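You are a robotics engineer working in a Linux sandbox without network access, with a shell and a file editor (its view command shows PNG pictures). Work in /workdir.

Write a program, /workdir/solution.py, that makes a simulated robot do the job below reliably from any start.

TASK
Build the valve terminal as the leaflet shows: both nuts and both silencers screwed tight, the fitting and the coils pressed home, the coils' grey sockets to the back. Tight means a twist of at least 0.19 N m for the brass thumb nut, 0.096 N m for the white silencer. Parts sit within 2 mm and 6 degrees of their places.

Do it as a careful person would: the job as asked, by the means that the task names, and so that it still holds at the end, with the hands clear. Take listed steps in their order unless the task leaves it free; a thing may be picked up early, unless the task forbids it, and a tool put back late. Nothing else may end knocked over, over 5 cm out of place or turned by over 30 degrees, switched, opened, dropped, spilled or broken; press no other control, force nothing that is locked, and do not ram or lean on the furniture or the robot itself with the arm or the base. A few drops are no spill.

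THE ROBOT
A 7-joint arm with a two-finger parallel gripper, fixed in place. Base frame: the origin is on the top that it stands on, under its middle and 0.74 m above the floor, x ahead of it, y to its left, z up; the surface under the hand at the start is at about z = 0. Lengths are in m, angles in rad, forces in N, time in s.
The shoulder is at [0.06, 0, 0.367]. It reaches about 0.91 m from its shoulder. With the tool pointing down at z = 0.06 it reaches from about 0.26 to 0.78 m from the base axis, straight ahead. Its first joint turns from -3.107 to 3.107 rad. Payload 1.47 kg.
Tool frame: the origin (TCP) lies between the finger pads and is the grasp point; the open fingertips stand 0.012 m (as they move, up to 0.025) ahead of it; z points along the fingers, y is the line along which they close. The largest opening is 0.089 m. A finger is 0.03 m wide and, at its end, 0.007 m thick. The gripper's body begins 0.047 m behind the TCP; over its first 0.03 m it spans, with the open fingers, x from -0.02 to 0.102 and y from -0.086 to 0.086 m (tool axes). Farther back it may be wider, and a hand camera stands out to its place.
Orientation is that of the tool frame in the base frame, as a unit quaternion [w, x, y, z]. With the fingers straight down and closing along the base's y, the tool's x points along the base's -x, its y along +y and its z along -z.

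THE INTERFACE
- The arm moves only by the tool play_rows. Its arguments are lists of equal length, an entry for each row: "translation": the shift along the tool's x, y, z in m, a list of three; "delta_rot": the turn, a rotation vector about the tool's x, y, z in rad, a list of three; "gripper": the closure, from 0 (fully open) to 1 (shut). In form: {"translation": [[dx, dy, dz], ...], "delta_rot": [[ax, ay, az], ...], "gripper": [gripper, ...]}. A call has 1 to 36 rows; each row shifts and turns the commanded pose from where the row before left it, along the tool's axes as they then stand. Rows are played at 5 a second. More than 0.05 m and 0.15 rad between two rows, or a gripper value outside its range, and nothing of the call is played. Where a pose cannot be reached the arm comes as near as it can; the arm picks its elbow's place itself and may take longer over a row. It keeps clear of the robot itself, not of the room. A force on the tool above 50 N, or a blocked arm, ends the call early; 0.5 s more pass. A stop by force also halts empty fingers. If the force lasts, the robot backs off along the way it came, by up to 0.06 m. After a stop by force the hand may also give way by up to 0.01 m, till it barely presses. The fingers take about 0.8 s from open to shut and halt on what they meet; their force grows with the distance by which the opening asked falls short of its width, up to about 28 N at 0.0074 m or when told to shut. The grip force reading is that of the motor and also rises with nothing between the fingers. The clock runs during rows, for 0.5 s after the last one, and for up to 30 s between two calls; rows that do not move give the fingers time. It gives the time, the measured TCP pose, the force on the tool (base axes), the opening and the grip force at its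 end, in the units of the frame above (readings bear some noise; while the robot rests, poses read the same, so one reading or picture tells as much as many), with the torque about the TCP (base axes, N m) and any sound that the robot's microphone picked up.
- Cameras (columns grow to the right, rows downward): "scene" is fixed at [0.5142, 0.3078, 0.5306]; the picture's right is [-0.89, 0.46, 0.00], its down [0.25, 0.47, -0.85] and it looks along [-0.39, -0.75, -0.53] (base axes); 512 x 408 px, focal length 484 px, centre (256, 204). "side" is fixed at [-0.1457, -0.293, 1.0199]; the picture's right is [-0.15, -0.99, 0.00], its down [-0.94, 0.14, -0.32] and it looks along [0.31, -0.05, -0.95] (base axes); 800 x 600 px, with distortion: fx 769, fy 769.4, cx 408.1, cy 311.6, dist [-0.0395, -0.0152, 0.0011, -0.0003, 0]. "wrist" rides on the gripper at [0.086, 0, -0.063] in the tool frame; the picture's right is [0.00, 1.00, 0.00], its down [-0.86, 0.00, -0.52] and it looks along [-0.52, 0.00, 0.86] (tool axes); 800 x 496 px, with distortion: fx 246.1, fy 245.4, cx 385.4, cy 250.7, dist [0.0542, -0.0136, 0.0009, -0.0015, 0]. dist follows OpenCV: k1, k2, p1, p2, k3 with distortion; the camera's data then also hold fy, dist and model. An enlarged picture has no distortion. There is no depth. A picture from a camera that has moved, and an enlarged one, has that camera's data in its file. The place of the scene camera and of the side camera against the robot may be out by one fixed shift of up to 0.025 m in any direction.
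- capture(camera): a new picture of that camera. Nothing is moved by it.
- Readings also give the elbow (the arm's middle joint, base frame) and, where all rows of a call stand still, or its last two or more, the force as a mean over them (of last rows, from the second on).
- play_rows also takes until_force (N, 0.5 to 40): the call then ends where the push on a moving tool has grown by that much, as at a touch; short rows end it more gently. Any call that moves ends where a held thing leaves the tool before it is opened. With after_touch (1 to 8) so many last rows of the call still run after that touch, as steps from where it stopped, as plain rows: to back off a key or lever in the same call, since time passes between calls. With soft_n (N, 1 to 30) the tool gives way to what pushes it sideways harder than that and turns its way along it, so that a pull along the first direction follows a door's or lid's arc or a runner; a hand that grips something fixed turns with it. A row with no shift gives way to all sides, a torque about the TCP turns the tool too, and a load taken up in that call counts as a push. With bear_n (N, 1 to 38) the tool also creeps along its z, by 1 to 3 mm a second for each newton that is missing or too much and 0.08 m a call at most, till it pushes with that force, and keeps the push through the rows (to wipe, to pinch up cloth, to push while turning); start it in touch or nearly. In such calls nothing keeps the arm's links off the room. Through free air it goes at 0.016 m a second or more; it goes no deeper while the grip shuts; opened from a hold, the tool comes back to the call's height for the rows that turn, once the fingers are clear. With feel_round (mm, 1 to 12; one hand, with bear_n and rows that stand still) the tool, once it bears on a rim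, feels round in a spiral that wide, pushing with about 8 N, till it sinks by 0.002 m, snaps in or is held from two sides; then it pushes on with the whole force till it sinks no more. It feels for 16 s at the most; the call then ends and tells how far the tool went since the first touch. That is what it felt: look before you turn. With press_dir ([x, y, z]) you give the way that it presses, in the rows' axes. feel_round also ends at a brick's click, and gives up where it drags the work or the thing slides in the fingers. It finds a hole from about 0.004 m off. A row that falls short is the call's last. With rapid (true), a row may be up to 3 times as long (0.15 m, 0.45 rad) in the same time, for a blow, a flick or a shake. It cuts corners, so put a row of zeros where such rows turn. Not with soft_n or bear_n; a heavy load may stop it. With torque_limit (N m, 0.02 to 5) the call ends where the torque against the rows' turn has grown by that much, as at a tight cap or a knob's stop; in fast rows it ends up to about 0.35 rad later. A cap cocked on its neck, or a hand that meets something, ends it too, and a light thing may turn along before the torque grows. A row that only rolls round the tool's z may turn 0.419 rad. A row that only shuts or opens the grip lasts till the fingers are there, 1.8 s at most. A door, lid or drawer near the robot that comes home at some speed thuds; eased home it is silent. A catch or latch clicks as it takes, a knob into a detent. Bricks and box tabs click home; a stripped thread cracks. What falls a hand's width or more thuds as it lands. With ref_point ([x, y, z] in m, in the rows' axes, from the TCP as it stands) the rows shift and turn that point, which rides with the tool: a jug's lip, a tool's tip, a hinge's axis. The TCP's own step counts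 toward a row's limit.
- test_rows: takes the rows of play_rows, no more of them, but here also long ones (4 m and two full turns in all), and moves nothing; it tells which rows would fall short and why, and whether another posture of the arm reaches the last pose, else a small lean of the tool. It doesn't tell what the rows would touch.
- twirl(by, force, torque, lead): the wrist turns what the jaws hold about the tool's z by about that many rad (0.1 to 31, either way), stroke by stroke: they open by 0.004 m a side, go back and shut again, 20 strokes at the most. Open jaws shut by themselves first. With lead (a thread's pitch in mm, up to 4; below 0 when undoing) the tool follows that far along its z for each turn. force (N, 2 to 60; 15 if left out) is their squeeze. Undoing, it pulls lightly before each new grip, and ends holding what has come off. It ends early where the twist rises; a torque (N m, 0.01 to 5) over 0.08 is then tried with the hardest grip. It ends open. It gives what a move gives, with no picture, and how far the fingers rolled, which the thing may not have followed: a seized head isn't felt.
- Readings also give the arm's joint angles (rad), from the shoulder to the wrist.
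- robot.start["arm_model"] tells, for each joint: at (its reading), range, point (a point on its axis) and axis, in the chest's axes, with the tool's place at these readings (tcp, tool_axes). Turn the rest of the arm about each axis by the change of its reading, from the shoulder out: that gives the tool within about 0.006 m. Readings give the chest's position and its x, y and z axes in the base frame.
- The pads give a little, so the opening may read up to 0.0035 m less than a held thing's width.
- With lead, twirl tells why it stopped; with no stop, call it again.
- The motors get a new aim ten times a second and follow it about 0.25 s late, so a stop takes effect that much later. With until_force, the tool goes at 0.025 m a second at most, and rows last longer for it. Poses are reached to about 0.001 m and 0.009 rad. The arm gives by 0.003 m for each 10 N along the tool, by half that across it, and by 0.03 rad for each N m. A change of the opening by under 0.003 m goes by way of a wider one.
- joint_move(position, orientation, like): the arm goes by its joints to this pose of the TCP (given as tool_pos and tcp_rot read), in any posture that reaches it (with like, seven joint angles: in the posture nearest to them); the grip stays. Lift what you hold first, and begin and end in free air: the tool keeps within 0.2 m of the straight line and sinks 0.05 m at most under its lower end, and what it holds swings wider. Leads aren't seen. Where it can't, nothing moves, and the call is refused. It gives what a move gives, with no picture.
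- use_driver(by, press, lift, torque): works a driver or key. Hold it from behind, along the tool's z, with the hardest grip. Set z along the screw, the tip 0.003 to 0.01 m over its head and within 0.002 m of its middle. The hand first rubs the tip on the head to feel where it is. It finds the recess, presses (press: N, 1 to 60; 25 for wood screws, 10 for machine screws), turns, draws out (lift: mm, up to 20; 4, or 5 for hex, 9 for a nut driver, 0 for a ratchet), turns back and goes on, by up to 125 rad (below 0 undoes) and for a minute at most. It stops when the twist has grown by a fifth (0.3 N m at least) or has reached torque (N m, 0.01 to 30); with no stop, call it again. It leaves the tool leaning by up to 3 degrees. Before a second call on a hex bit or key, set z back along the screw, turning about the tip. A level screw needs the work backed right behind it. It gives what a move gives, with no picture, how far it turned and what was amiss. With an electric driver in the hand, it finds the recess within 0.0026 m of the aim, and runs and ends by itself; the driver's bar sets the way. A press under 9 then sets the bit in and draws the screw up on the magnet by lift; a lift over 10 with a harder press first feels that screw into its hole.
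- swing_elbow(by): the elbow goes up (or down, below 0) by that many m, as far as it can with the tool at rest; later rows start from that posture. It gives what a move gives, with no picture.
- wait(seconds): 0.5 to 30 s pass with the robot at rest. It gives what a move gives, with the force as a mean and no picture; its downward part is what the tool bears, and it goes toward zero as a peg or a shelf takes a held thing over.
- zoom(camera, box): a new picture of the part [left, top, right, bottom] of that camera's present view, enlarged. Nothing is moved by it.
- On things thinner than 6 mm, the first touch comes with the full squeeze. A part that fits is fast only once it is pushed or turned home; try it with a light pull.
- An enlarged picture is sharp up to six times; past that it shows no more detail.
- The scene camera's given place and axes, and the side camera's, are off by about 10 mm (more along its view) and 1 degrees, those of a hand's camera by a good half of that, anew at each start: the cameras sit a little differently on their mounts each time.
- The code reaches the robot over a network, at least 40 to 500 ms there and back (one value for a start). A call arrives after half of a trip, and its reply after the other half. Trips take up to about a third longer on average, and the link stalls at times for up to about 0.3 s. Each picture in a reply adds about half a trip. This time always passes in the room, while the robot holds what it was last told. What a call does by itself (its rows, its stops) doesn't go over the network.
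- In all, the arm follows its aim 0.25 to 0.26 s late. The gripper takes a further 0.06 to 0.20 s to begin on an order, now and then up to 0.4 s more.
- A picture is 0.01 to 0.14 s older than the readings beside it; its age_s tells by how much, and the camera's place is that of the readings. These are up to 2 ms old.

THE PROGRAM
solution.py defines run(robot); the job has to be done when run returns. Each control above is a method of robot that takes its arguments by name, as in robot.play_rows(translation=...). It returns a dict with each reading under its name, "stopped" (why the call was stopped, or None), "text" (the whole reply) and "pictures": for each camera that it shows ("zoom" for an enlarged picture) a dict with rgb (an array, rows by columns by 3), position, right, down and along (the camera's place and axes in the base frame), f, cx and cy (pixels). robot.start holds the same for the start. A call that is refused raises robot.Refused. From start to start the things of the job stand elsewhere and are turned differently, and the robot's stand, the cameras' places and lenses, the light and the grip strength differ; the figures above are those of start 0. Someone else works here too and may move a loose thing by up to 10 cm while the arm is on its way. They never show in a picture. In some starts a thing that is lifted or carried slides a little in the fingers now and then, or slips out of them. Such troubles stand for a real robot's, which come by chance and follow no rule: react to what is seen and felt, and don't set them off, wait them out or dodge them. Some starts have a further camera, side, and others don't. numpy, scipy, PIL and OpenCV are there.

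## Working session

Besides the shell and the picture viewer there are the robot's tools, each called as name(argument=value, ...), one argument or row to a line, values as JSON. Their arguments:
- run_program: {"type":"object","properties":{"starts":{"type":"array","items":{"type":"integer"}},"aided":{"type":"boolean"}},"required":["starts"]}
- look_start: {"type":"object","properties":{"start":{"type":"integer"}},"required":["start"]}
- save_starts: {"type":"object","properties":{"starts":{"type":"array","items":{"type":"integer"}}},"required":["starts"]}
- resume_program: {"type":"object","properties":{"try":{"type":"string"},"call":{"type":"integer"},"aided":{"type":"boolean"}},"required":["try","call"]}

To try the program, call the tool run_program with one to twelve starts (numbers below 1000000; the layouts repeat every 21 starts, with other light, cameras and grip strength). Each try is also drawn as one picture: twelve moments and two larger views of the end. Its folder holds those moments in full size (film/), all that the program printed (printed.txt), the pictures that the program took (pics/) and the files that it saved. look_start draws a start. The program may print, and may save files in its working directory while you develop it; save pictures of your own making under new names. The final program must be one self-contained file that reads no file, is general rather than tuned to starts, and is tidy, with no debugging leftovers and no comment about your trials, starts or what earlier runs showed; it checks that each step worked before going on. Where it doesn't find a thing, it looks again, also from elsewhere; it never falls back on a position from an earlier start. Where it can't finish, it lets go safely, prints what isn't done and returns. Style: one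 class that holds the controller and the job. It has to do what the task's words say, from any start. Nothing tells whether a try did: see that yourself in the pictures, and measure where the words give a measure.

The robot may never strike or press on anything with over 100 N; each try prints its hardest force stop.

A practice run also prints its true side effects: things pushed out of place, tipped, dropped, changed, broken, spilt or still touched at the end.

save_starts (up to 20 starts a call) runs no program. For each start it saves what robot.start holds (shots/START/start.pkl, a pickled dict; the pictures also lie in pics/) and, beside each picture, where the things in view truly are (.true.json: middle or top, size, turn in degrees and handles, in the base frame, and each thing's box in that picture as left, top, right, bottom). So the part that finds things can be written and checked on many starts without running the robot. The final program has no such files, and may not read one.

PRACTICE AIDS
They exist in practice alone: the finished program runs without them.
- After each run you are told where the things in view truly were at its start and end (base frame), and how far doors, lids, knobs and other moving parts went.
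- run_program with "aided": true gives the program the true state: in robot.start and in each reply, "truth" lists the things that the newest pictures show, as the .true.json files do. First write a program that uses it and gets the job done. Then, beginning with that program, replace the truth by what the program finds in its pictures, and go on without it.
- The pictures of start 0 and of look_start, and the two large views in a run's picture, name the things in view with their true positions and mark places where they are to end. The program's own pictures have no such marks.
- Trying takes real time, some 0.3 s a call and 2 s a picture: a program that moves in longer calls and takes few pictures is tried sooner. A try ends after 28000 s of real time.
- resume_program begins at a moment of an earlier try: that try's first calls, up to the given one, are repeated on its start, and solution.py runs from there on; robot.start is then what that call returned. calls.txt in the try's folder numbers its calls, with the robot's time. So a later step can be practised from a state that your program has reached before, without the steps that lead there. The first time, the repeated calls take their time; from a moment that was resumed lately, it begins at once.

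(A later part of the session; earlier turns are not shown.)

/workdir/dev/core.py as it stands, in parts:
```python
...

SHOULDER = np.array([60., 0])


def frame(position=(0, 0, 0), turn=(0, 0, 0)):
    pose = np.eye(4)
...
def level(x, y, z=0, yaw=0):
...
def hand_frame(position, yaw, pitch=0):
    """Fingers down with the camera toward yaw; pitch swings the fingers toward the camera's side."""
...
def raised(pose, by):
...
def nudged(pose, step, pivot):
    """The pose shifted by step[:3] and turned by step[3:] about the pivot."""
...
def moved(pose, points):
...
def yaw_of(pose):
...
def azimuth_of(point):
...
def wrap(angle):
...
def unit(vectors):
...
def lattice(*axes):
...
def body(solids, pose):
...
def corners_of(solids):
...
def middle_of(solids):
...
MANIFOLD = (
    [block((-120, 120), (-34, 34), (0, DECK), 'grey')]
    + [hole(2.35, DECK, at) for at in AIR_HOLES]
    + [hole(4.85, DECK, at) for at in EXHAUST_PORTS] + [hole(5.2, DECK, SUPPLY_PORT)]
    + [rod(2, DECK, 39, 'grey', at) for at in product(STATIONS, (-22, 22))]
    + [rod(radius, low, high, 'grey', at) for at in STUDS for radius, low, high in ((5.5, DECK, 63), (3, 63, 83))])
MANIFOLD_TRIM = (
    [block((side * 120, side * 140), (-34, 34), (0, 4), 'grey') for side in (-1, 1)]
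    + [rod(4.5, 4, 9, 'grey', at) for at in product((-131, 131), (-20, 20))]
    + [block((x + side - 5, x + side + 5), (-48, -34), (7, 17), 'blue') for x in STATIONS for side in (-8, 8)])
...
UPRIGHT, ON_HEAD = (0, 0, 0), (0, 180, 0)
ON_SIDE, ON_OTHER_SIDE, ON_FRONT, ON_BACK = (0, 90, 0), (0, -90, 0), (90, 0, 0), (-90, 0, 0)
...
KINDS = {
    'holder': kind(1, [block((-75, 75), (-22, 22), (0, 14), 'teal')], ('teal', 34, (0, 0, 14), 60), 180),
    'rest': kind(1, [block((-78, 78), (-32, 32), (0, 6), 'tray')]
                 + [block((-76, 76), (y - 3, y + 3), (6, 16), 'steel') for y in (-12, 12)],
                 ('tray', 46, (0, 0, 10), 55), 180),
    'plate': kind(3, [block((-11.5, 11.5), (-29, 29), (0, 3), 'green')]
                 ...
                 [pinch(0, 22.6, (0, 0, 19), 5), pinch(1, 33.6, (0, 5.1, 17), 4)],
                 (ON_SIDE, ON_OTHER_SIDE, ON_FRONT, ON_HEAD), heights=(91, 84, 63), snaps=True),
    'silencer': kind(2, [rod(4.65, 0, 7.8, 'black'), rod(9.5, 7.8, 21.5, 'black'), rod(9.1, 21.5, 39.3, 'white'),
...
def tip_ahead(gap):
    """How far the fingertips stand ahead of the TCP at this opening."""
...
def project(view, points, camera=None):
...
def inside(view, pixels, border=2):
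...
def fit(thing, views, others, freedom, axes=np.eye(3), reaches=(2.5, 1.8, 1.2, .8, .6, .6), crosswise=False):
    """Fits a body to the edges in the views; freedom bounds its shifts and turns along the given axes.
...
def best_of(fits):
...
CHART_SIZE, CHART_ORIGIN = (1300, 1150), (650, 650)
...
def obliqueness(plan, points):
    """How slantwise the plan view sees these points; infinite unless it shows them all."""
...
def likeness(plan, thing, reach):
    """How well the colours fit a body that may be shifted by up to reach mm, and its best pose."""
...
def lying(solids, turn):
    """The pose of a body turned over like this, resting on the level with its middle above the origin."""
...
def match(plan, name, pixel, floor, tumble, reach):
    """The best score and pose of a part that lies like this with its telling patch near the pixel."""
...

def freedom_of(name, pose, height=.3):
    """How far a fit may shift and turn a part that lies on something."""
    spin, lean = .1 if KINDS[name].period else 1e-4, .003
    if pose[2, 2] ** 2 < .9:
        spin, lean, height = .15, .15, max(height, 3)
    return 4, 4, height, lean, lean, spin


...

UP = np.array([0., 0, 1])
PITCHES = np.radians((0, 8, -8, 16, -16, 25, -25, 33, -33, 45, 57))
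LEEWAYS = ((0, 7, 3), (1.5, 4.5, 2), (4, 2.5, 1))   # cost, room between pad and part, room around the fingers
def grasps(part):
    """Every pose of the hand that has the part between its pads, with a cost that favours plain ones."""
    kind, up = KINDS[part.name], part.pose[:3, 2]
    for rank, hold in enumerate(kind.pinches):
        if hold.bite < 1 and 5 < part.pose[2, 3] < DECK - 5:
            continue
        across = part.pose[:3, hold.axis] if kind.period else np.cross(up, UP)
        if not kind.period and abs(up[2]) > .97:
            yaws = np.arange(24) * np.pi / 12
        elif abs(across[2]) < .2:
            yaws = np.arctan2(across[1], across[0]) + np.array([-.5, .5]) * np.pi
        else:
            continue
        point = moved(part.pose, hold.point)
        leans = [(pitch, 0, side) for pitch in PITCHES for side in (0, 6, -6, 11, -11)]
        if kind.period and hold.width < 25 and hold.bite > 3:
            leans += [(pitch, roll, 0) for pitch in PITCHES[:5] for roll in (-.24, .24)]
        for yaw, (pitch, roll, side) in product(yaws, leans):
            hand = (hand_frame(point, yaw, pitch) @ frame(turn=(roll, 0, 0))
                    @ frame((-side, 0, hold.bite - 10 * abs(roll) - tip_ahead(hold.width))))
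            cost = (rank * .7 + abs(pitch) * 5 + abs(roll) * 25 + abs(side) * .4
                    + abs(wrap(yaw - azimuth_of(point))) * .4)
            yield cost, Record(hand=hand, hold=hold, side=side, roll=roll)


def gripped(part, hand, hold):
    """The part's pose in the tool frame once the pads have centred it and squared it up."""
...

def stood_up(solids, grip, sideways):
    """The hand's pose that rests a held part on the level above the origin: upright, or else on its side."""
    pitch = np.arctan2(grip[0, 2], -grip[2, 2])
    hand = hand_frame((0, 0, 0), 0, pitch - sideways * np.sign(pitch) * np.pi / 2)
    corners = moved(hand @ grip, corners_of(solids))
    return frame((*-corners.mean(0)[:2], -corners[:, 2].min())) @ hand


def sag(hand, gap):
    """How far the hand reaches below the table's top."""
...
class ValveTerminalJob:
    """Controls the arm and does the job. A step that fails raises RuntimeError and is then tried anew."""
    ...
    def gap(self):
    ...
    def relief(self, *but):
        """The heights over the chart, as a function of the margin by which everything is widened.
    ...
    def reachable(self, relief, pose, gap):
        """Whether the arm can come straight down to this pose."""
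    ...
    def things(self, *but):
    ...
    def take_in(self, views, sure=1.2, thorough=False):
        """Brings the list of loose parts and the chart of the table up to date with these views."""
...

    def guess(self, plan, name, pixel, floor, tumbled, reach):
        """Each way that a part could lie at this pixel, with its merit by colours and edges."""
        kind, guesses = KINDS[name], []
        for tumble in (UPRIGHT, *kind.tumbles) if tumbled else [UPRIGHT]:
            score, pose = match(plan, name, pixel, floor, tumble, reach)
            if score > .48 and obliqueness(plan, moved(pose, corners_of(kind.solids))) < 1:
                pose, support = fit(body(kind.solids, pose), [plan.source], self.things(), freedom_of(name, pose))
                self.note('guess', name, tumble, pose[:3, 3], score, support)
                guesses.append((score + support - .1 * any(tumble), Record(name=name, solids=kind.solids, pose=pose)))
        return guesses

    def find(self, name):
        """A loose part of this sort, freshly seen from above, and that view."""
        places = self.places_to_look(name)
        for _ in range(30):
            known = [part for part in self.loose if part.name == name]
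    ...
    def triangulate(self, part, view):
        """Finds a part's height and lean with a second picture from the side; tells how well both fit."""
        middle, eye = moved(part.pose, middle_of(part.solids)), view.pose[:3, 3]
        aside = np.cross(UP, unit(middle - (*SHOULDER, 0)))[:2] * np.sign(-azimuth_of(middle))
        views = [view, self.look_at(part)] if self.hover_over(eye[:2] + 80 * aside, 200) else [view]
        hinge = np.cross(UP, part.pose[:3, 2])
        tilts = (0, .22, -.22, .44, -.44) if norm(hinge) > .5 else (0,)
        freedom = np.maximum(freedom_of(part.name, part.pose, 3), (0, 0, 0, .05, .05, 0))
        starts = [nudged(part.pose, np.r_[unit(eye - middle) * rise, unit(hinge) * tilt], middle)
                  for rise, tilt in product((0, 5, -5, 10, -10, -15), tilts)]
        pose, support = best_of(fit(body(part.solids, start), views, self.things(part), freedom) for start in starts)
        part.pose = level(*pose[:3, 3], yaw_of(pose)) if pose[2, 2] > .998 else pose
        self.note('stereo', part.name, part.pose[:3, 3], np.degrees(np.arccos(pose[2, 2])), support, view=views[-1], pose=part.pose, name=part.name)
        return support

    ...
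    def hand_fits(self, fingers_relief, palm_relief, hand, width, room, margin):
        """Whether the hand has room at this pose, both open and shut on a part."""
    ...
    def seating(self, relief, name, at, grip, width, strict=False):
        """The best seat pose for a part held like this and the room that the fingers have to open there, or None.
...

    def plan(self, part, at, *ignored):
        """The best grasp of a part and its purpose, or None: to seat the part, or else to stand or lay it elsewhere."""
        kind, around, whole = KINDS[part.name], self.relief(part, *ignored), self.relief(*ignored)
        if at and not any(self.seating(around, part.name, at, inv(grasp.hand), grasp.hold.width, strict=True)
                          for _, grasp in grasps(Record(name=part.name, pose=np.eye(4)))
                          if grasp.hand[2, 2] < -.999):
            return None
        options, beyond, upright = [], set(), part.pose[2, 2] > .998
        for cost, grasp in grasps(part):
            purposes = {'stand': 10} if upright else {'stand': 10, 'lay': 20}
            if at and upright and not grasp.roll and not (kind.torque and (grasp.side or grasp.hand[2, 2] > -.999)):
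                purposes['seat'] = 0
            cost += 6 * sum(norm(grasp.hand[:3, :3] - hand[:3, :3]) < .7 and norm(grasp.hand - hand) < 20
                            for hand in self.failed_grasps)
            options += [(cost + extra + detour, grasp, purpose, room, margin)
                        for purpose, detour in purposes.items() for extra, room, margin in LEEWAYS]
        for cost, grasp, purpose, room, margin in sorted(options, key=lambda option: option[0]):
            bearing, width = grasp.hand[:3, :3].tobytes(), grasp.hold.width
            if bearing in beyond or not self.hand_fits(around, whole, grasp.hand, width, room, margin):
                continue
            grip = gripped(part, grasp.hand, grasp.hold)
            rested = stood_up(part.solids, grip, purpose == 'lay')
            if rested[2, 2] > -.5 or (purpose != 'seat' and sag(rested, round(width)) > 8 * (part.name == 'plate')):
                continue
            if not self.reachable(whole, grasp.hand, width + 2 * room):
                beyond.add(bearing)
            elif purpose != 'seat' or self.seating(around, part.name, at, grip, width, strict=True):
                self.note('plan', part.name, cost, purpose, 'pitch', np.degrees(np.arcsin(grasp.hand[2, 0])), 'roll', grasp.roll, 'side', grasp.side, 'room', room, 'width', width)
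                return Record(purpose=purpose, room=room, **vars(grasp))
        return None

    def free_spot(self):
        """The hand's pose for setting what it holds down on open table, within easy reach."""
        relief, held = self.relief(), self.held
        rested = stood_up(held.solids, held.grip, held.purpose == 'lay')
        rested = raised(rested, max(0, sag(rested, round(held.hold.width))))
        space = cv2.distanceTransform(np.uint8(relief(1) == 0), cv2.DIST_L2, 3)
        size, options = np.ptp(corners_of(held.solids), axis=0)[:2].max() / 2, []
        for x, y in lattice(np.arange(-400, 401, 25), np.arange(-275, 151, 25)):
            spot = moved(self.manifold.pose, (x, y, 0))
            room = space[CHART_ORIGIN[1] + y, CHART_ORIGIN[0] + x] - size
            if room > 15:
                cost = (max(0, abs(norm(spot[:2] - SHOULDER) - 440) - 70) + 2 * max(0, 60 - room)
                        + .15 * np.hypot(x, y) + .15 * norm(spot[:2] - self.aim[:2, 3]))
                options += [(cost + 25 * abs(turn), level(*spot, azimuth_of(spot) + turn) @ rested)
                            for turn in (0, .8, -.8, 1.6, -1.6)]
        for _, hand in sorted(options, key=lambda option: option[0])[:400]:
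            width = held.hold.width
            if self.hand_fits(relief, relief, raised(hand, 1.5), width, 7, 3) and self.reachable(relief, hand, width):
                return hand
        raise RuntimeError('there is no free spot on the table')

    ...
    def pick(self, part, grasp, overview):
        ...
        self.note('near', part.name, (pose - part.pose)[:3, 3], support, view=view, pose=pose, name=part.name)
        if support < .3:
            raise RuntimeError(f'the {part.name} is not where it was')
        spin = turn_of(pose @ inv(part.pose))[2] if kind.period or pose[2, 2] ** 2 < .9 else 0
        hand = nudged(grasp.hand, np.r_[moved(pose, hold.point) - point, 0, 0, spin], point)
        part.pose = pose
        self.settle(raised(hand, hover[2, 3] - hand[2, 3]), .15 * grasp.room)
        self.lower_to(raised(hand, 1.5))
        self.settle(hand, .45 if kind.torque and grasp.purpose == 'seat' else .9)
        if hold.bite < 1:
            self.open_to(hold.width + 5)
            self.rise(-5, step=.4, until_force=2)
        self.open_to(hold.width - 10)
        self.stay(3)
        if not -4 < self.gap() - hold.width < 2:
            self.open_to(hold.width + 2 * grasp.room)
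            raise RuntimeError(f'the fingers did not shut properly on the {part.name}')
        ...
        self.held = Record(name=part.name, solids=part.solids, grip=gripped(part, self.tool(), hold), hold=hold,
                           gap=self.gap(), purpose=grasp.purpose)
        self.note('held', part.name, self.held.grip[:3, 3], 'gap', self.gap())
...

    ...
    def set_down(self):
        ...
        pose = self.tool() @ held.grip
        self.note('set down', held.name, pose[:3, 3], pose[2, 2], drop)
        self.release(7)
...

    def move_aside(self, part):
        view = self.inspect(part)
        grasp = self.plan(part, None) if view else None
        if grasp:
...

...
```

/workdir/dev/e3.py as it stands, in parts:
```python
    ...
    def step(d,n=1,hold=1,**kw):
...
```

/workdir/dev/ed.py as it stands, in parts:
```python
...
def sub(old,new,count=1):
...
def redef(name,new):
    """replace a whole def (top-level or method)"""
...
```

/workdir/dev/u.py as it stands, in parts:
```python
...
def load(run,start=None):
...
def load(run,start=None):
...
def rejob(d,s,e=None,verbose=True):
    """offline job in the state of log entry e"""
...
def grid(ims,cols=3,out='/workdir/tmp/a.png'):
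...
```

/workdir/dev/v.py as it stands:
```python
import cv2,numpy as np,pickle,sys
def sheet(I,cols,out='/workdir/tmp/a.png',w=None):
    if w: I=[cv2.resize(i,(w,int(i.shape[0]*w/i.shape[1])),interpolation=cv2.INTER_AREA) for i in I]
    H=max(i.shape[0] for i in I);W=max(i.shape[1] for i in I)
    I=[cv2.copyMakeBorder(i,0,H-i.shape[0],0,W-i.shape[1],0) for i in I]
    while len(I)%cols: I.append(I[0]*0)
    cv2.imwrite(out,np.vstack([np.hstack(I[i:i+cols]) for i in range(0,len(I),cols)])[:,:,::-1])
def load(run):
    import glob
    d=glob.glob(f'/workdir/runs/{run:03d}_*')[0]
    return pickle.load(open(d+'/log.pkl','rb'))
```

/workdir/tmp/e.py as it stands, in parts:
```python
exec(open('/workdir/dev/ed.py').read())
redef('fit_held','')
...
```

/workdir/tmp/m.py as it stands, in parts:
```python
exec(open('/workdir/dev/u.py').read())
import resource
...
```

```bash
cd /workdir
cat > tmp/tum.py <<'E'
exec(open('/workdir/dev/u.py').read())
class R: pass
w=pickle.load(open('/workdir/tmp/w3.pkl','rb')); r=R(); r.start=pickle.load(open('/workdir/shots/3/start.pkl','rb'))
j=ValveTerminalJob(r); N=[]; j.note=lambda *w,**k:N.append(w)
j.manifold=body(MANIFOLD+MANIFOLD_TRIM,level(600,-400,0,-.7)); j.chart=level(*CHART_ORIGIN)@inv(level(500,-100,0,-1.5)); j.clutter=w['clutter']&False
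for name in sys.argv[2:]:
    name=name.replace('_',' ')
    for tumble in KINDS[name].tumbles:
        for rr in map(int,sys.argv[1].split(',')):
            out=[]; t=time.time()
            for yaw in np.arange(8)*np.pi/4:
                part=Record(name=name,solids=KINDS[name].solids,pose=level(60+rr,0,0,yaw)@lying(KINDS[name].solids,tumble)); j.loose=[part]
                g=j.plan(part,None); out.append('-' if not g else f"{g.purpose}{np.degrees(np.arcsin(g.hand[2,0])):.0f}/{g.side}/{g.hold.width:.0f}")
            print(name,tumble,rr,out,round(time.time()-t))
E
timeout 550 python3 tmp/tum.py 440 silencer fitting nut coil red_valve
```

```text
silencer (0, 90, 0) 440 ['lay0/0/20', 'lay0/0/20', 'lay0/0/20', 'lay0/0/20', 'lay0/0/20', 'lay0/0/20', 'lay0/0/20', 'lay0/0/20'] 4
fitting (0, 90, 0) 440 ['lay0/0/15', 'lay0/0/15', 'lay0/0/15', 'lay0/0/15', 'lay0/0/15', 'lay0/0/15', 'lay0/0/15', 'lay0/0/15'] 2
nut (0, 90, 0) 440 ['lay0/0/25', 'lay0/0/25', 'lay0/0/25', 'lay0/0/25', 'lay0/0/25', 'lay0/0/25', 'lay0/0/25', 'lay0/0/25'] 3
nut (0, 180, 0) 440 ['-', '-', '-', '-', '-', '-', '-', '-'] 28
coil (0, 90, 0) 440 ['lay0/0/34', 'lay0/0/34', 'lay0/0/34', 'lay0/0/34', 'lay0/0/34', 'lay0/0/34', 'lay0/0/34', 'lay0/0/34'] 2
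coil (0, -90, 0) 440 ['lay0/0/34', 'lay0/0/34', 'lay0/0/34', 'lay0/0/34', 'lay0/0/34', 'lay0/0/34', 'lay0/0/34', 'lay0/0/34'] 3
coil (90, 0, 0) 440 ['lay0/0/23', 'lay0/0/23', 'lay0/0/23', 'lay0/0/23', 'lay0/0/23', 'lay0/0/23', 'lay0/0/23', 'lay0/0/23'] 4
coil (0, 180, 0) 440 ['-', '-', '-', '-', '-', '-', '-', '-'] 7
red valve (0, 90, 0) 440 ['lay0/0/58', 'lay0/0/58', 'lay0/0/58', 'lay0/0/58', 'lay0/0/58', 'lay0/0/58', 'lay0/0/58', 'lay0/0/58'] 3
red valve (0, -90, 0) 440 ['lay0/0/58', 'lay0/0/58', 'lay0/0/58', 'lay0/0/58', 'lay0/0/58', 'lay0/0/58', 'lay0/0/58', 'lay0/0/58'] 3
red valve (90, 0, 0) 440 ['stand-33/0/23', 'stand-33/0/23', 'stand-33/0/23', 'stand-33/0/23', 'stand-33/0/23', 'stand-33/0/23', 'stand45/0/23', 'stand-33/0/23'] 1
red valve (-90, 0, 0) 440 ['stand-33/0/23', 'stand-33/0/23', 'stand45/0/23', 'stand-33/0/23', 'stand-33/0/23', 'stand-33/0/23', 'stand-33/0/23', 'stand-33/0/23'] 1
```

```bash
cd /workdir; python3 - <<'E'
exec(open('/workdir/dev/ed.py').read())
sub('''        leans = [(pitch, 0, side) for pitch in PITCHES for side in (0, 6, -6, 11, -11)]
        if kind.period and hold.width < 25 and hold.bite > 3:
            leans += [(pitch, roll, 0) for pitch in PITCHES[:5] for roll in (-.24, .24)]
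        for yaw, (pitch, roll, side) in product(yaws, leans):
            hand = (hand_frame(point, yaw, pitch) @ frame(turn=(roll, 0, 0))
                    @ frame((-side, 0, hold.bite - 10 * abs(roll) - tip_ahead(hold.width))))
            cost = (rank * .7 + abs(pitch) * 5 + abs(roll) * 25 + abs(side) * .4
                    + abs(wrap(yaw - azimuth_of(point))) * .4)
''','''        leans = list(product(PITCHES, [0], (0, 6, -6, 11, -11), [0]))
        if up[2] < .7:
            leans += product(np.radians((57, -33)), [0], (0, 2, -2, 4, -4), (1.5, 3, 4.5))
        elif kind.period and hold.width < 25 and hold.bite > 3:
            leans += product(PITCHES[:5], (-.24, .24), [0], [2.4])
        for yaw, (pitch, roll, side, short) in product(yaws, leans):
            hand = (hand_frame(point, yaw, pitch) @ frame(turn=(roll, 0, 0))
                    @ frame((-side, 0, hold.bite - short - tip_ahead(hold.width))))
            cost = (rank * .7 + abs(pitch) * 5 + abs(roll) * 21 + (abs(side) + short) * .4
                    + abs(wrap(yaw - azimuth_of(point))) * .4)
''')
redef('stood_up','''
def rested(solids, grip, quarters):
    """The hand's pose that rests a held part on the level above the origin, that many quarter turns from upright."""
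    pitch = np.arctan2(grip[0, 2], -grip[2, 2])
    hand = hand_frame((0, 0, 0), 0, pitch - quarters * np.sign(pitch) * np.pi / 2)
    corners = moved(hand @ grip, corners_of(solids))
    return frame((*-corners.mean(0)[:2], -corners[:, 2].min())) @ hand
''')
redef('plan','''
    def plan(self, part, at, *ignored):
        """The best grasp of a part, or None. It serves to seat the part, or else to set it down elsewhere.

        A part is set down as few quarter turns from upright as can be, so a toppled one comes up step by step.
        """
        kind, around, whole = KINDS[part.name], self.relief(part, *ignored), self.relief(*ignored)
        if at and not any(self.seating(around, part.name, at, inv(grasp.hand), grasp.hold.width, strict=True)
                          for _, grasp in grasps(Record(name=part.name, pose=np.eye(4)))
                          if grasp.hand[2, 2] < -.999):
            return None
        options, beyond = [], set()
        for cost, grasp in grasps(part):
            grasp.grip = gripped(part, grasp.hand, grasp.hold)
            lean = abs(np.degrees(np.arctan2(grasp.grip[0, 2], -grasp.grip[2, 2])))
            uses = [(False, quarters) for quarters in range(3) if abs(lean - 90 * quarters) < 62]
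            if at and part.pose[2, 2] > .998 and not grasp.roll and not (kind.torque and (grasp.side or lean > 2.5)):
                uses.append((True, -1))
            cost += 6 * sum(norm(grasp.hand[:3, :3] - hand[:3, :3]) < .7 and norm(grasp.hand - hand) < 20
                            for hand in self.failed_grasps)
            options += [(cost + extra + 10 * quarters + 2 * max(quarters, 0), grasp, to_seat, quarters, room, margin)
                        for to_seat, quarters in uses for extra, room, margin in LEEWAYS]
        for cost, grasp, to_seat, quarters, room, margin in sorted(options, key=lambda option: option[0]):
            bearing, width = grasp.hand[:3, :3].tobytes(), grasp.hold.width
            if bearing in beyond or not self.hand_fits(around, whole, grasp.hand, width, room, margin):
                continue
            drop = sag(rested(part.solids, grasp.grip, quarters), round(width))
            if not to_seat and drop > (8 if part.name == 'plate' else -.6):
                continue
            if not self.reachable(whole, grasp.hand, width + 2 * room):
                beyond.add(bearing)
            elif not to_seat or self.seating(around, part.name, at, grasp.grip, width, strict=True):
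                self.note('plan', part.name, cost, quarters, 'pitch', np.degrees(np.arcsin(grasp.hand[2, 0])), 'roll', grasp.roll, 'side', grasp.side, 'room', room, 'width', width)
                return Record(to_seat=to_seat, quarters=max(quarters, 0), room=room, **vars(grasp))
        return None
''')
sub("(ON_SIDE, ON_OTHER_SIDE, ON_FRONT, ON_HEAD), heights=(91","(ON_SIDE, ON_OTHER_SIDE, ON_FRONT, ON_BACK, ON_HEAD), heights=(91")
E
sed -i 's/{g.purpose}/q{g.quarters} /; s/{g.hold.width:.0f}"/{g.hold.width:.0f}\/{(inv(g.hand)@part.pose@np.r_[g.hold.point,1])[2]-tip_ahead(g.hold.width):.1f}"/' tmp/tum.py
timeout 550 python3 tmp/tum.py 440 silencer fitting nut coil red_valve;  timeout 550 python3 tmp/tum.py 340,540,640 silencer
```

```text
silencer (0, 90, 0) 440 ['q0 -33/0/20/0.5', 'q0 -33/0/20/0.5', 'q0 -33/0/20/0.5', 'q0 -33/0/20/0.5', 'q1 0/0/20/-4.0', 'q0 -33/0/20/0.5', 'q0 -33/0/20/0.5', 'q0 -33/0/20/0.5'] 1
fitting (0, 90, 0) 440 ['q1 0/0/15/-5.0', 'q1 0/0/15/-5.0', 'q1 0/0/15/-5.0', 'q1 0/0/15/-5.0', 'q1 0/0/15/-5.0', 'q1 0/0/15/-5.0', 'q1 0/0/15/-5.0', 'q1 0/0/15/-5.0'] 1
nut (0, 90, 0) 440 ['q0 -33/0/25/-2.0', 'q0 -33/0/25/-2.0', 'q0 -33/0/25/-2.0', 'q0 -33/0/25/-2.0', 'q0 57/-4/25/-2.0', 'q0 -33/0/25/-2.0', 'q0 -33/0/25/-2.0', 'q0 -33/0/25/-2.0'] 1
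nut (0, 180, 0) 440 ['q2 0/0/25/-5.0', 'q2 0/0/25/-5.0', 'q2 0/0/25/-5.0', 'q2 0/0/25/-5.0', 'q2 0/0/25/-5.0', 'q2 0/0/25/-5.0', 'q2 0/0/25/-5.0', 'q2 0/0/25/-5.0'] 17
coil (0, 90, 0) 440 ['q0 -33/0/34/-1.0', 'q0 -33/0/34/-1.0', 'q0 -33/0/34/-1.0', 'q0 -33/0/34/-1.0', 'q0 57/-4/34/0.5', 'q0 -33/0/34/-1.0', 'q0 -33/0/34/-1.0', 'q0 -33/0/34/-1.0'] 1
coil (0, -90, 0) 440 ['q0 57/-4/34/0.5', 'q0 -33/0/34/-1.0', 'q0 -33/0/34/-1.0', 'q0 -33/0/34/-1.0', 'q0 -33/0/34/-1.0', 'q0 -33/0/34/-1.0', 'q0 -33/0/34/-1.0', 'q0 -33/0/34/-1.0'] 1
coil (90, 0, 0) 440 ['q0 -33/0/23/-2.0', 'q0 -33/0/23/-2.0', 'q0 -33/0/23/-2.0', 'q0 -33/0/23/-2.0', 'q0 -33/0/23/-2.0', 'q0 -33/0/23/-2.0', 'q0 57/-4/23/-0.5', 'q0 -33/0/23/-2.0'] 1
coil (-90, 0, 0) 440 ['q0 -33/0/23/-5.0', 'q0 -33/0/23/-5.0', 'q0 45/0/23/-5.0', 'q0 -33/0/23/-5.0', 'q0 -33/0/23/-5.0', 'q0 -33/0/23/-5.0', 'q0 -33/0/23/-5.0', 'q0 -33/0/23/-5.0'] 1
coil (0, 180, 0) 440 ['q2 0/0/23/-5.0', 'q2 0/0/23/-5.0', 'q2 0/0/23/-5.0', 'q2 0/0/23/-5.0', 'q2 0/0/23/-5.0', 'q2 0/0/23/-5.0', 'q2 0/0/23/-5.0', 'q2 0/0/23/-5.0'] 4
red valve (0, 90, 0) 440 ['q0 -33/0/58/-1.5', 'q0 -33/0/58/-1.5', 'q0 -33/0/58/-1.5', 'q0 -33/0/58/-1.5', 'q1 0/0/58/-6.0', 'q0 -33/0/58/-1.5', 'q0 -33/0/58/-1.5', 'q0 -33/0/58/-1.5'] 1
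red valve (0, -90, 0) 440 ['q1 0/0/58/-6.0', 'q0 -33/0/58/-1.5', 'q0 -33/0/58/-1.5', 'q0 -33/0/58/-1.5', 'q0 -33/0/58/-1.5', 'q0 -33/0/58/-1.5', 'q0 -33/0/58/-1.5', 'q0 -33/0/58/-1.5'] 1
red valve (90, 0, 0) 440 ['q0 -33/0/23/-6.0', 'q0 -33/0/23/-6.0', 'q0 -33/0/23/-6.0', 'q0 -33/0/23/-6.0', 'q0 -33/0/23/-6.0', 'q0 -33/0/23/-6.0', 'q0 45/0/23/-6.0', 'q0 -33/0/23/-6.0'] 1
red valve (-90, 0, 0) 440 ['q0 -33/0/23/-6.0', 'q0 -33/0/23/-6.0', 'q0 45/0/23/-6.0', 'q0 -33/0/23/-6.0', 'q0 -33/0/23/-6.0', 'q0 -33/0/23/-6.0', 'q0 -33/0/23/-6.0', 'q0 -33/0/23/-6.0'] 1
silencer (0, 90, 0) 340 ['q0 -33/0/20/0.5', 'q0 -33/0/20/0.5', 'q0 -33/0/20/0.5', 'q0 -33/0/20/0.5', 'q1 0/0/20/-4.0', 'q0 -33/0/20/0.5', 'q0 -33/0/20/0.5', 'q0 -33/0/20/0.5'] 1
silencer (0, 90, 0) 540 ['q0 -33/0/20/0.5', 'q0 -33/0/20/0.5', 'q0 -33/0/20/0.5', 'q0 -33/0/20/0.5', 'q1 0/0/20/-4.0', 'q0 -33/0/20/0.5', 'q0 -33/0/20/0.5', 'q0 -33/0/20/0.5'] 1
silencer (0, 90, 0) 640 ['q1 0/0/20/-4.0', 'q1 0/0/20/-4.0', 'q0 -33/0/20/0.5', 'q0 -33/0/20/0.5', 'q1 0/0/20/-4.0', 'q0 -33/0/20/0.5', 'q0 -33/0/20/0.5', 'q1 0/0/20/-4.0'] 2
```

```bash
cd /workdir; python3 - <<'E'
exec(open('/workdir/dev/ed.py').read())
sub("[0], (0, 2, -2, 4, -4), (1.5, 3, 4.5))","[0], (0, 2, -2, 4, -4, 6, -6), (1.5, 3, 5, 6.5))")
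sub("if not to_seat and drop > (8 if part.name == 'plate' else -.6):","if not to_seat and drop > (8 if quarters or part.name == 'plate' else -.6):")
redef('free_spot','''
    def resting_hand(self):
        """The hand's pose that rests what it holds on the origin, or has it as low as the fingers allow."""
        hand = rested(self.held.solids, self.held.grip, self.held.quarters)
        return raised(hand, max(0, sag(hand, round(self.held.hold.width))))

    def free_spot(self):
        """The hand's pose for setting what it holds down on open table, where it can be taken up well."""
        relief, held, resting = self.relief(), self.held, self.resting_hand()
        space = cv2.distanceTransform(np.uint8(relief(1) == 0), cv2.DIST_L2, 3)
        size, options = np.ptp(corners_of(held.solids), axis=0)[:2].max() / 2, []
        for x, y in lattice(np.arange(-400, 401, 25), np.arange(-275, 151, 25)):
            spot = moved(self.manifold.pose, (x, y, 0))
            room = space[CHART_ORIGIN[1] + y, CHART_ORIGIN[0] + x] - size
            if room > 15:
                cost = (max(0, abs(norm(spot[:2] - SHOULDER) - 440) - 70) + 2 * max(0, 60 - room)
                        + .15 * np.hypot(x, y) + .15 * norm(spot[:2] - self.aim[:2, 3]))
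                options += [(cost + 25 * abs(turn), level(*spot, azimuth_of(spot) + turn) @ resting)
                            for turn in (0, .8, -.8, 1.6, -1.6)]
        width, hands = held.hold.width, []
        for _, hand in sorted(options, key=lambda option: option[0])[:600]:
            if self.hand_fits(relief, relief, raised(hand, 1.5), width, 7, 3) and self.reachable(relief, hand, width):
                hands.append(hand)
                then = held.quarters and self.plan(Record(name=held.name, solids=held.solids, pose=hand @ held.grip))
                if not held.quarters or (then and then.quarters < held.quarters) or len(hands) > 20:
                    return hand
        if not hands:
            raise RuntimeError('there is no free spot on the table')
        return hands[0]
''')
sub("def plan(self, part, at, *ignored):","def plan(self, part, at=None, *ignored):")
sub("self.plan(part, None) if view","self.plan(part) if view")
sub("grasp.purpose == 'seat'","grasp.to_seat",2)
sub("gap=self.gap(), purpose=grasp.purpose)","gap=self.gap(), quarters=grasp.quarters)")
sub('''        rested = stood_up(held.solids, held.grip, held.purpose == 'lay')
        drop = max(0, sag(rested, round(held.hold.width)))
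        hand = level(*(self.aim - level(0, 0, 0, yaw_of(self.aim)) @ rested)[:2, 3], drop, yaw_of(self.aim)) @ rested
''','''        hand = level(0, 0, 0, yaw_of(self.aim)) @ self.resting_hand()
        hand[:2, 3] = self.aim[:2, 3]
''')
sub("pose[:3, 3], pose[2, 2], drop)","pose[:3, 3], pose[2, 2])")
E
timeout 550 python3 tmp/tum.py 440 fitting nut coil; grep -n "purpose\|stood_up" dev/src/*.py; grep -v -E "cal |mount|given" runs/022_start14/full.txt | grep -E "silencer" | cut -c1-120 | awk -F'[][]' '$2>=271' | head -50
```

```text
fitting (0, 90, 0) 440 ['q0 -33/2/15/1.5', 'q0 -33/2/15/1.5', 'q0 -33/2/15/1.5', 'q0 -33/2/15/1.5', 'q1 0/0/15/-5.0', 'q0 -33/2/15/1.5', 'q0 -33/2/15/1.5', 'q0 -33/2/15/1.5'] 2
nut (0, 90, 0) 440 ['q0 -33/0/25/-2.0', 'q0 -33/0/25/-2.0', 'q0 -33/0/25/-2.0', 'q0 -33/0/25/-2.0', 'q0 57/-4/25/-2.0', 'q0 -33/0/25/-2.0', 'q0 -33/0/25/-2.0', 'q0 -33/0/25/-2.0'] 1
nut (0, 180, 0) 440 ['q1 -33/4/25/1.5', 'q1 -33/4/25/1.5', 'q1 -33/4/25/1.5', 'q1 -33/4/25/1.5', 'q1 -33/4/25/1.5', 'q1 -33/4/25/1.5', 'q1 -33/4/25/1.5', 'q1 -33/4/25/1.5'] 10
coil (0, 90, 0) 440 ['q0 -33/0/34/-1.0', 'q0 -33/0/34/-1.0', 'q0 -33/0/34/-1.0', 'q0 -33/0/34/-1.0', 'q0 57/-6/34/-2.5', 'q0 -33/0/34/-1.0', 'q0 -33/0/34/-1.0', 'q0 -33/0/34/-1.0'] 1
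coil (0, -90, 0) 440 ['q0 57/-6/34/-2.5', 'q0 -33/0/34/-1.0', 'q0 -33/0/34/-1.0', 'q0 -33/0/34/-1.0', 'q0 -33/0/34/-1.0', 'q0 -33/0/34/-1.0', 'q0 -33/0/34/-1.0', 'q0 -33/0/34/-1.0'] 1
coil (90, 0, 0) 440 ['q0 -33/0/23/-2.0', 'q0 -33/0/23/-2.0', 'q0 -33/0/23/-2.0', 'q0 -33/0/23/-2.0', 'q0 -33/0/23/-2.0', 'q0 -33/0/23/-2.0', 'q0 57/-6/23/-3.5', 'q0 -33/0/23/-2.0'] 1
coil (-90, 0, 0) 440 ['q0 -33/0/23/-5.0', 'q0 -33/0/23/-5.0', 'q0 45/0/23/-5.0', 'q0 -33/0/23/-5.0', 'q0 -33/0/23/-5.0', 'q0 -33/0/23/-5.0', 'q0 -33/0/23/-5.0', 'q0 -33/0/23/-5.0'] 1
coil (0, 180, 0) 440 ['q1 -33/0/34/1.0', 'q1 -33/0/34/1.0', 'q1 -33/0/34/1.0', 'q1 -33/0/34/1.0', 'q1 -33/0/34/1.0', 'q1 -33/0/34/1.0', 'q1 -33/0/34/1.0', 'q1 -33/0/34/1.0'] 2
[280] guess silencer (0, 0, 0) [328.47  24.34   0.01] 0.558 0.247
[280] guess silencer (0, 0, 0) [328.52  24.34   0.01] 0.546 0.224
[280] guess silencer (0, 0, 0) [354.17  34.8    0.  ] 0.497 0.286
[280] guess silencer (0, 0, 0) [323.05  -2.03   0.  ] 0.501 0.195
[280] guess silencer (0, 0, 0) [337.4  -10.06  30.  ] 0.563 0.093
[280] guess silencer (0, 0, 0) [367.69  17.39  30.  ] 0.571 0.223
[280] guess silencer (0, 0, 0) [357.7   31.64   0.  ] 0.563 0.145
[280] guess silencer (0, 0, 0) [335.   -15.02  -0.  ] 0.484 0.054
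[280] guess silencer (0, 0, 0) [347.28 -20.33  30.  ] 0.539 0.072
[280] guess silencer (0, 0, 0) [352.72  -5.52  30.  ] 0.572 0.046
[280] guess silencer (0, 0, 0) [373.15  17.7    0.  ] 0.538 0.2
[280] guess silencer (0, 0, 0) [384.35 -50.68  30.  ] 0.618 0.127
[280] guess silencer (0, 0, 0) [398.13 -37.61  30.  ] 0.693 0.064
[280] guess silencer (0, 0, 0) [391.01 -43.83  30.  ] 0.687 0.071
[280] guess silencer (0, 0, 0) [398.38 -37.35  30.  ] 0.677 0.074
[280] guess silencer (0, 0, 0) [416.43 -69.3   30.  ] 0.622 0.054
[280] guess silencer (0, 0, 0) [422.8  -62.86  30.  ] 0.617 0.05
[280] guess silencer (0, 0, 0) [447.18 -88.35  30.  ] 0.527 0.114
[280] guess silencer (0, 0, 0) [448.86 -85.9   30.  ] 0.525 0.124
[280] guess silencer (0, 0, 0) [451.13 -88.53  30.  ] 0.526 0.107
[280] guess silencer (0, 0, 0) [448.95 -86.02  30.  ] 0.52 0.118
[294] guess silencer (0, 0, 0) [ 515.38 -202.57    0.  ] 0.659 0.34
[294] guess silencer (0, 0, 0) [ 515.38 -202.57    0.  ] 0.659 0.34
[294] guess silencer (0, 90, 0) [ 493.83 -185.84    4.24] 0.769 0.484
[294] guess silencer (0, 0, 0) [ 493.67 -130.07   30.  ] 0.628 0.031
[294] guess silencer (0, 0, 0) [ 481.51 -162.68    0.01] 0.613 0.228
[294] guess silencer (0, 0, 0) [ 486.29 -166.89   30.  ] 0.709 0.296
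[294] guess silencer (0, 0, 0) [ 512.07 -140.92   30.01] 0.638 0.22
[294] guess silencer (0, 0, 0) [ 517.84 -124.96    0.01] 0.491 0.275
[294] guess silencer (0, 0, 0) [ 481.51 -162.67    0.01] 0.612 0.223
[294] guess silencer (0, 0, 0) [ 488.92 -154.62    0.  ] 0.666 0.156
[294] guess silencer (0, 0, 0) [ 513.6  -131.14    0.  ] 0.636 0.129
[307] guess silencer (0, 0, 0) [344.5  -17.36  30.  ] 0.569 0.063
[307] guess silencer (0, 0, 0) [370.54  10.88  30.  ] 0.547 0.264
[307] guess silencer (0, 0, 0) [372.46  16.78  -0.  ] 0.537 0.241
[307] guess silencer (0, 0, 0) [349.92 -10.97  30.  ] 0.698 0.197
[307] guess silencer (0, 0, 0) [357.    -9.37  30.  ] 0.954 0.079
[307] guess silencer (0, 0, 0) [372.44  16.84  -0.  ] 0.519 0.24
[307] guess silencer (0, 0, 0) [364.22 -45.3   -0.  ] 0.482 0.134
[307] guess silencer (0, 0, 0) [387.68 -50.8   30.  ] 0.658 0.109
[307] guess silencer (0, 0, 0) [406.31 -30.02  30.  ] 0.658 0.138
[307] guess silencer (0, 0, 0) [406.39 -15.09  -0.  ] 0.49 0.185
[307] guess silencer (0, 0, 0) [392.52 -45.26  30.  ] 0.718 0.072
[307] guess silencer (0, 0, 0) [399.28 -37.65  30.  ] 0.719 0.09
[307] guess silencer (0, 0, 0) [417.56 -68.96  30.  ] 0.648 0.086
[307] guess silencer (0, 0, 0) [423.63 -62.92  30.  ] 0.644 0.081
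[307] guess silencer (0, 0, 0) [446.71 -88.67  30.  ] 0.537 0.082
[307] guess silencer (0, 0, 0) [448.16 -87.01  29.99] 0.566 0.143
[316] guess silencer (0, 0, 0) [438.28 -91.15  30.  ] 0.717 0.052
[316] guess silencer (0, 0, 0) [445.33 -84.53  30.  ] 0.713 0.089
```

```bash
cd /workdir; grep -E "silencer|TROUBLE" runs/022_start14/trace.txt | cut -c1-120 | tail -12; grep -E "silencer" runs/019_start14/trace.txt | head -12 | cut -c1-120; cat > tmp/q14.py <<'E'
exec(open('/workdir/dev/u.py').read())
d=load(22,14); P=np.array([512,-201,15.]); ims=[]
for e in d['log']:
    v=e.get('view')
    if e['tag'][0]=='view' and inside(v,project(v,P),40):
        c=project(v,P); s=v.focal/norm(v.pose[:3,3]-P); k=int(60*s); im=cv2.resize(cv2.getRectSubPix(v.rgb,(2*k,2*k),tuple(map(float,c))),(260,260)); im=np.clip(im*1.3,0,255).astype(np.uint8)
        cv2.putText(im,f"{e['clock']:.0f} {s:.1f}px/mm",(4,14),0,.5,(255,255,0),1); ims.append(im)
print(len(ims)); grid(ims[:15],5)
E
python3 tmp/q14.py
```

```text
[56] found silencer 1.512 [ 681.54 -189.55   -0.01] 1.0
[156] inspect silencer [ 680.93 -189.78    0.  ] 0.859
[156] plan silencer 0.014 seat pitch 0.0 roll 0 side 0 room 7 width 19.7
[163] near silencer [ 0.01  0.02 -0.03] 0.659
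[174] held silencer [-0.23 -0.   38.44] gap 20.1
[270] VERIFY silencer [-0.02 -0.01 -0.27] [-0.02  0.04  0.  ] 0.712
[61] found silencer 1.526 [ 681.62 -189.43   -0.01] 1.0
[159] inspect silencer [ 681.05 -189.74    0.  ] 0.898
[159] plan silencer 0.014 seat pitch 0.0 roll 0 side 0 room 7 width 19.7
[166] near silencer [-0.02 -0.04  0.07] 0.648
[174] held silencer [-0.5  -0.02  0.82] [ 0.12  0.22 -0.  ] 0.763 gap 20.1
[272] VERIFY silencer [-0.06  0.02 -0.34] [ 0.12  0.18 -0.  ] 0.727
[295] found silencer 1.23 [ 494.58 -186.65    4.67] 0.353
[297] inspect silencer [ 495.48 -187.3     6.76] 0.713
[300] stereo silencer [ 495.87 -187.93    4.69] 63.041 0.652
[300] plan silencer 11.498 stand pitch -16.0 roll 0 side 0 room 7 width 19.7
[310] near silencer [-0.4   0.4   1.24] 0.656
[318] held silencer [ 0.3  -0.19 -0.88] [-0.07 -0.36 -0.09] 0.812 gap 19.6
10
```

View /workdir/tmp/a.png

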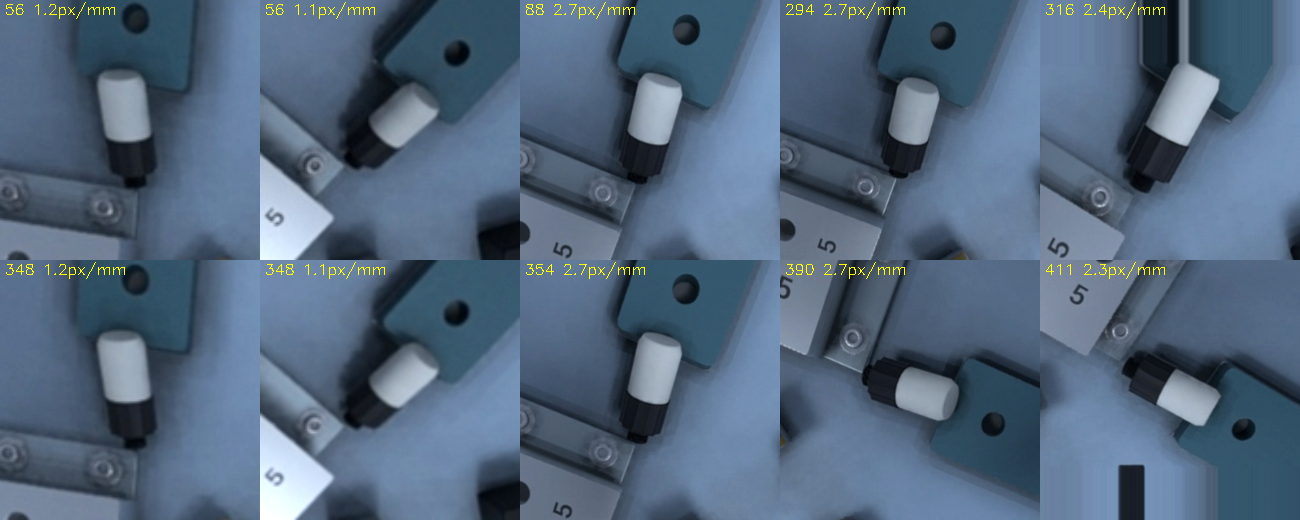

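```bash
cd /workdir; python3 - <<'E'
exec(open('/workdir/dev/ed.py').read())
redef('guess','''
    def guess(self, plan, name, pixel, floor, tumbled, reach):
        """Each way that a part could lie or lean at this pixel, with its merit by colours and edges."""
        kind, guesses = KINDS[name], []
        for tumble in (UPRIGHT, *kind.tumbles) if tumbled else [UPRIGHT]:
            score, pose = match(plan, name, pixel, floor, tumble, reach)
            if score > .48 and obliqueness(plan, moved(pose, corners_of(kind.solids))) < 1:
                starts = variants(body(kind.solids, pose), plan.pose[:3, 3], (0,), (0, .4, -.4) if score > .6 else (0,))
                pose, support = best_of(fit(start, [plan.source], self.things(), freedom_of(name, pose))
                                        for start in starts)
                score = max(score, likeness(plan, body(kind.solids, pose), 1)[0]) if any(tumble) else score
                self.note('guess', name, tumble, pose[:3, 3], pose[2, 2], score, support)
                guesses.append((score + support - .1 * any(tumble), Record(name=name, solids=kind.solids, pose=pose)))
        return guesses
''')
sub('''def freedom_of(''','''def variants(thing, eye, rises, tilts):
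    """A body brought nearer to the eye by each of the rises and, if it lies, propped up by each of the tilts."""
    middle, hinge = moved(thing.pose, middle_of(thing.solids)), np.cross(UP, thing.pose[:3, 2])
    return [body(thing.solids, nudged(thing.pose, np.r_[unit(eye - middle) * rise, unit(hinge) * tilt], middle))
            for rise, tilt in product(rises, tilts if norm(hinge) > .5 else (0,))]


def freedom_of(''')
sub('''        hinge = np.cross(UP, part.pose[:3, 2])
        tilts = (0, .22, -.22, .44, -.44) if norm(hinge) > .5 else (0,)
''','')
sub('''        starts = [nudged(part.pose, np.r_[unit(eye - middle) * rise, unit(hinge) * tilt], middle)
                  for rise, tilt in product((0, 5, -5, 10, -10, -15), tilts)]
        pose, support = best_of(fit(body(part.solids, start), views, self.things(part), freedom) for start in starts)
''','''        starts = variants(part, eye, (0, 5, -5, 10, -10, -15), (0, .22, -.22, .44, -.44))
        pose, support = best_of(fit(start, views, self.things(part), freedom) for start in starts)
''')
sub("UP = np.array([0., 0, 1])\n","")
sub("SHOULDER = np.array([60., 0])\n","SHOULDER = np.array([60., 0])\nUP = np.array([0., 0, 1])\n")
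E
cat > tmp/q14.py <<'E'
exec(open('/workdir/dev/u.py').read())
d=load(22,14); P=np.array([512,-201,15.]); ims=[]
for e in d['log']:
    v=e.get('view')
    if e['tag'][0]=='view' and inside(v,project(v,P),40) and e['clock']>280:
        j=rejob(d,14,e,verbose=False); t=time.time(); j.take_in([v]); print(e['clock'],round(time.time()-t),[ (w[0],w[2],w[3].round(),np.round(w[4:],2)) for w in j.N if w[0] in('guess','found') and w[1]=='silencer' and norm(w[3][:2]-P[:2])<30])
E
python3 tmp/q14.py
```

```text
294.3 1 [('guess', (0, 0, 0), array([ 515., -203.,    0.]), array([1.  , 0.66, 0.37])), ('guess', (0, 0, 0), array([ 515., -203.,    0.]), array([1.  , 0.66, 0.37])), ('guess', (0, 90, 0), array([ 496., -187.,    5.]), array([0.42, 0.79, 0.64])), ('found', np.float64(1.3260341282102812), array([ 496., -187.,    5.]), array([0.42]))]
316.5 0 []
348.2 1 [('guess', (0, 0, 0), array([ 514., -204.,    0.]), array([1.  , 0.52, 0.27])), ('guess', (0, 0, 0), array([ 514., -204.,    0.]), array([1.  , 0.52, 0.27])), ('guess', (0, 90, 0), array([ 493., -186.,    7.]), array([0.18, 0.78, 0.49]))]
348.2 1 [('guess', (0, 0, 0), array([ 521., -198.,    0.]), array([1.  , 0.61, 0.22])), ('guess', (0, 0, 0), array([ 521., -198.,    0.]), array([1.  , 0.61, 0.22])), ('guess', (0, 90, 0), array([ 494., -183.,    8.]), array([0.07, 0.63, 0.42]))]
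353.5 0 [('guess', (0, 0, 0), array([ 513., -202.,    0.]), array([1.  , 0.57, 0.39])), ('guess', (0, 0, 0), array([ 513., -202.,    0.]), array([1.  , 0.57, 0.39])), ('guess', (0, 90, 0), array([ 496., -187.,    6.]), array([0.42, 0.82, 0.72])), ('found', np.float64(1.4322820993406054), array([ 496., -187.,    6.]), array([0.42]))]
389.7 0 [('guess', (0, 0, 0), array([ 518., -205.,   -0.]), array([1.  , 0.56, 0.3 ])), ('guess', (0, 0, 0), array([ 518., -205.,   -0.]), array([1.  , 0.56, 0.3 ])), ('guess', (0, 90, 0), array([ 496., -187.,    5.]), array([0.42, 0.81, 0.7 ])), ('found', np.float64(1.4055027120381358), array([ 496., -187.,    5.]), array([0.42]))]
410.9 0 [('guess', (0, 0, 0), array([ 512., -196.,   -0.]), array([1.  , 0.57, 0.26])), ('guess', (0, 0, 0), array([ 512., -196.,   -0.]), array([1.  , 0.57, 0.26])), ('guess', (0, 90, 0), array([ 494., -185.,    7.]), array([0.14, 0.7 , 0.35]))]
```

```bash
cd /workdir; for s in 12 3; do echo == $s; grep -E "TROUBLE|SLIP|slid|FELT|PRESSED|refused|no route|still|stereo|set down" runs/022_start$s/trace.txt | cut -c1-200; done; grep -B6 -A6 TROUBLE runs/022_start12/trace.txt | cut -c1-150; cat runs/022_start{12,3}/trace.txt | grep -E "VERIFY" | awk '{$1="";print}' | cut -c1-90 | column -c 200; cat runs/022_start{12,3}/trace.txt | grep -E "steady" | awk '{printf "%s ",$3}'
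```

```text
== 12
[652] PRESSED bar 0.379 [-0.5, -0.8, 0.4] False
[683] set down nut [ 561.04 -100.03   -0.97] 1.0 0
[959] set down nut [ 400.55 -365.7    -0.79] 1.0 0
[1217] TROUBLE the coil is not where it was
[1220] still coil 0.1
[1289] set down coil [ 436.72 -330.97   -0.05] 1.0 0
[1314] slid? [0.2  0.01 2.94] [ 0.    2.46 -0.  ] 0.937
[1314] SLIP
[1346] PRESSED coil -0.182 [-0.5, 1.3, 1.4] True
== 3
[112] set down silencer [ 417.57 -313.65   -1.26] 1.0 0
[180] set down silencer [541.74 -11.76  -0.39] 1.0 0
[327] FELT 3.7 [-0.88 -0.32] stopped in row 5: it sank and bears again, or is held from two sides; the commanded pose is now the measured one ['the tool went since the first touch: [-0.0013, 0.0001, 0
[722] set down nut [ 473.65 -296.76   -0.07] 1.0 0
[971] FELT 2.058 [-0.56  0.07] stopped in row 5: it sank and bears again, or is held from two sides; the commanded pose is now the measured one ['the tool went since the first touch: [-0.0005, 0.0001,
[1254] set down coil [ 472.63 -297.83    0.55] 1.0 0
[1200] > play_rows [ 442.59 -128.66  102.36] [-2.5, -0.4, 3.1] 22.7 None ['heard: snap']
[1200] pushed -0.418 [-2.5, -0.4, 3.1] True
[1204] VERIFY coil [-0.01  0.02  0.04] [ 0.12  0.03 -0.01] 0.686
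[1211] inspect coil [ 473.28 -464.43    0.04] 0.782
[1211] plan coil 0.018 seat pitch 0.0 roll 0 side 0 room 7 width 22.6
[1217] near coil [ 0.08 -0.05  0.35] 0.002
[1217] TROUBLE the coil is not where it was
[1220] still coil 0.1
[1220] found coil 1.665 [ 445.53 -409.94    0.03] 1.0
[1222] inspect coil [ 445.24 -409.56    0.06] 0.786
[1222] plan coil 0.113 seat pitch 0.0 roll 0 side 0 room 7 width 22.6
[1229] near coil [-0.14 -0.01 -0.09] 0.625
[1235] held coil [ 0.04 -0.   39.71] gap 22.9
0.89 0.725 0.695 0.834 0.727 0.689 0.672 0.693 0.594 0.679 0.913 0.925 0.91 0.915 0.95 0.933 0.958 0.344 0.975 0.59 0.77 0.582 0.755 0.702 0.76 0.861 0.761 0.73 0.711 0.663 0.724 0.935 0.916 0.949 0.95 0.7 0.836 0.675 bash: column: command not found
```

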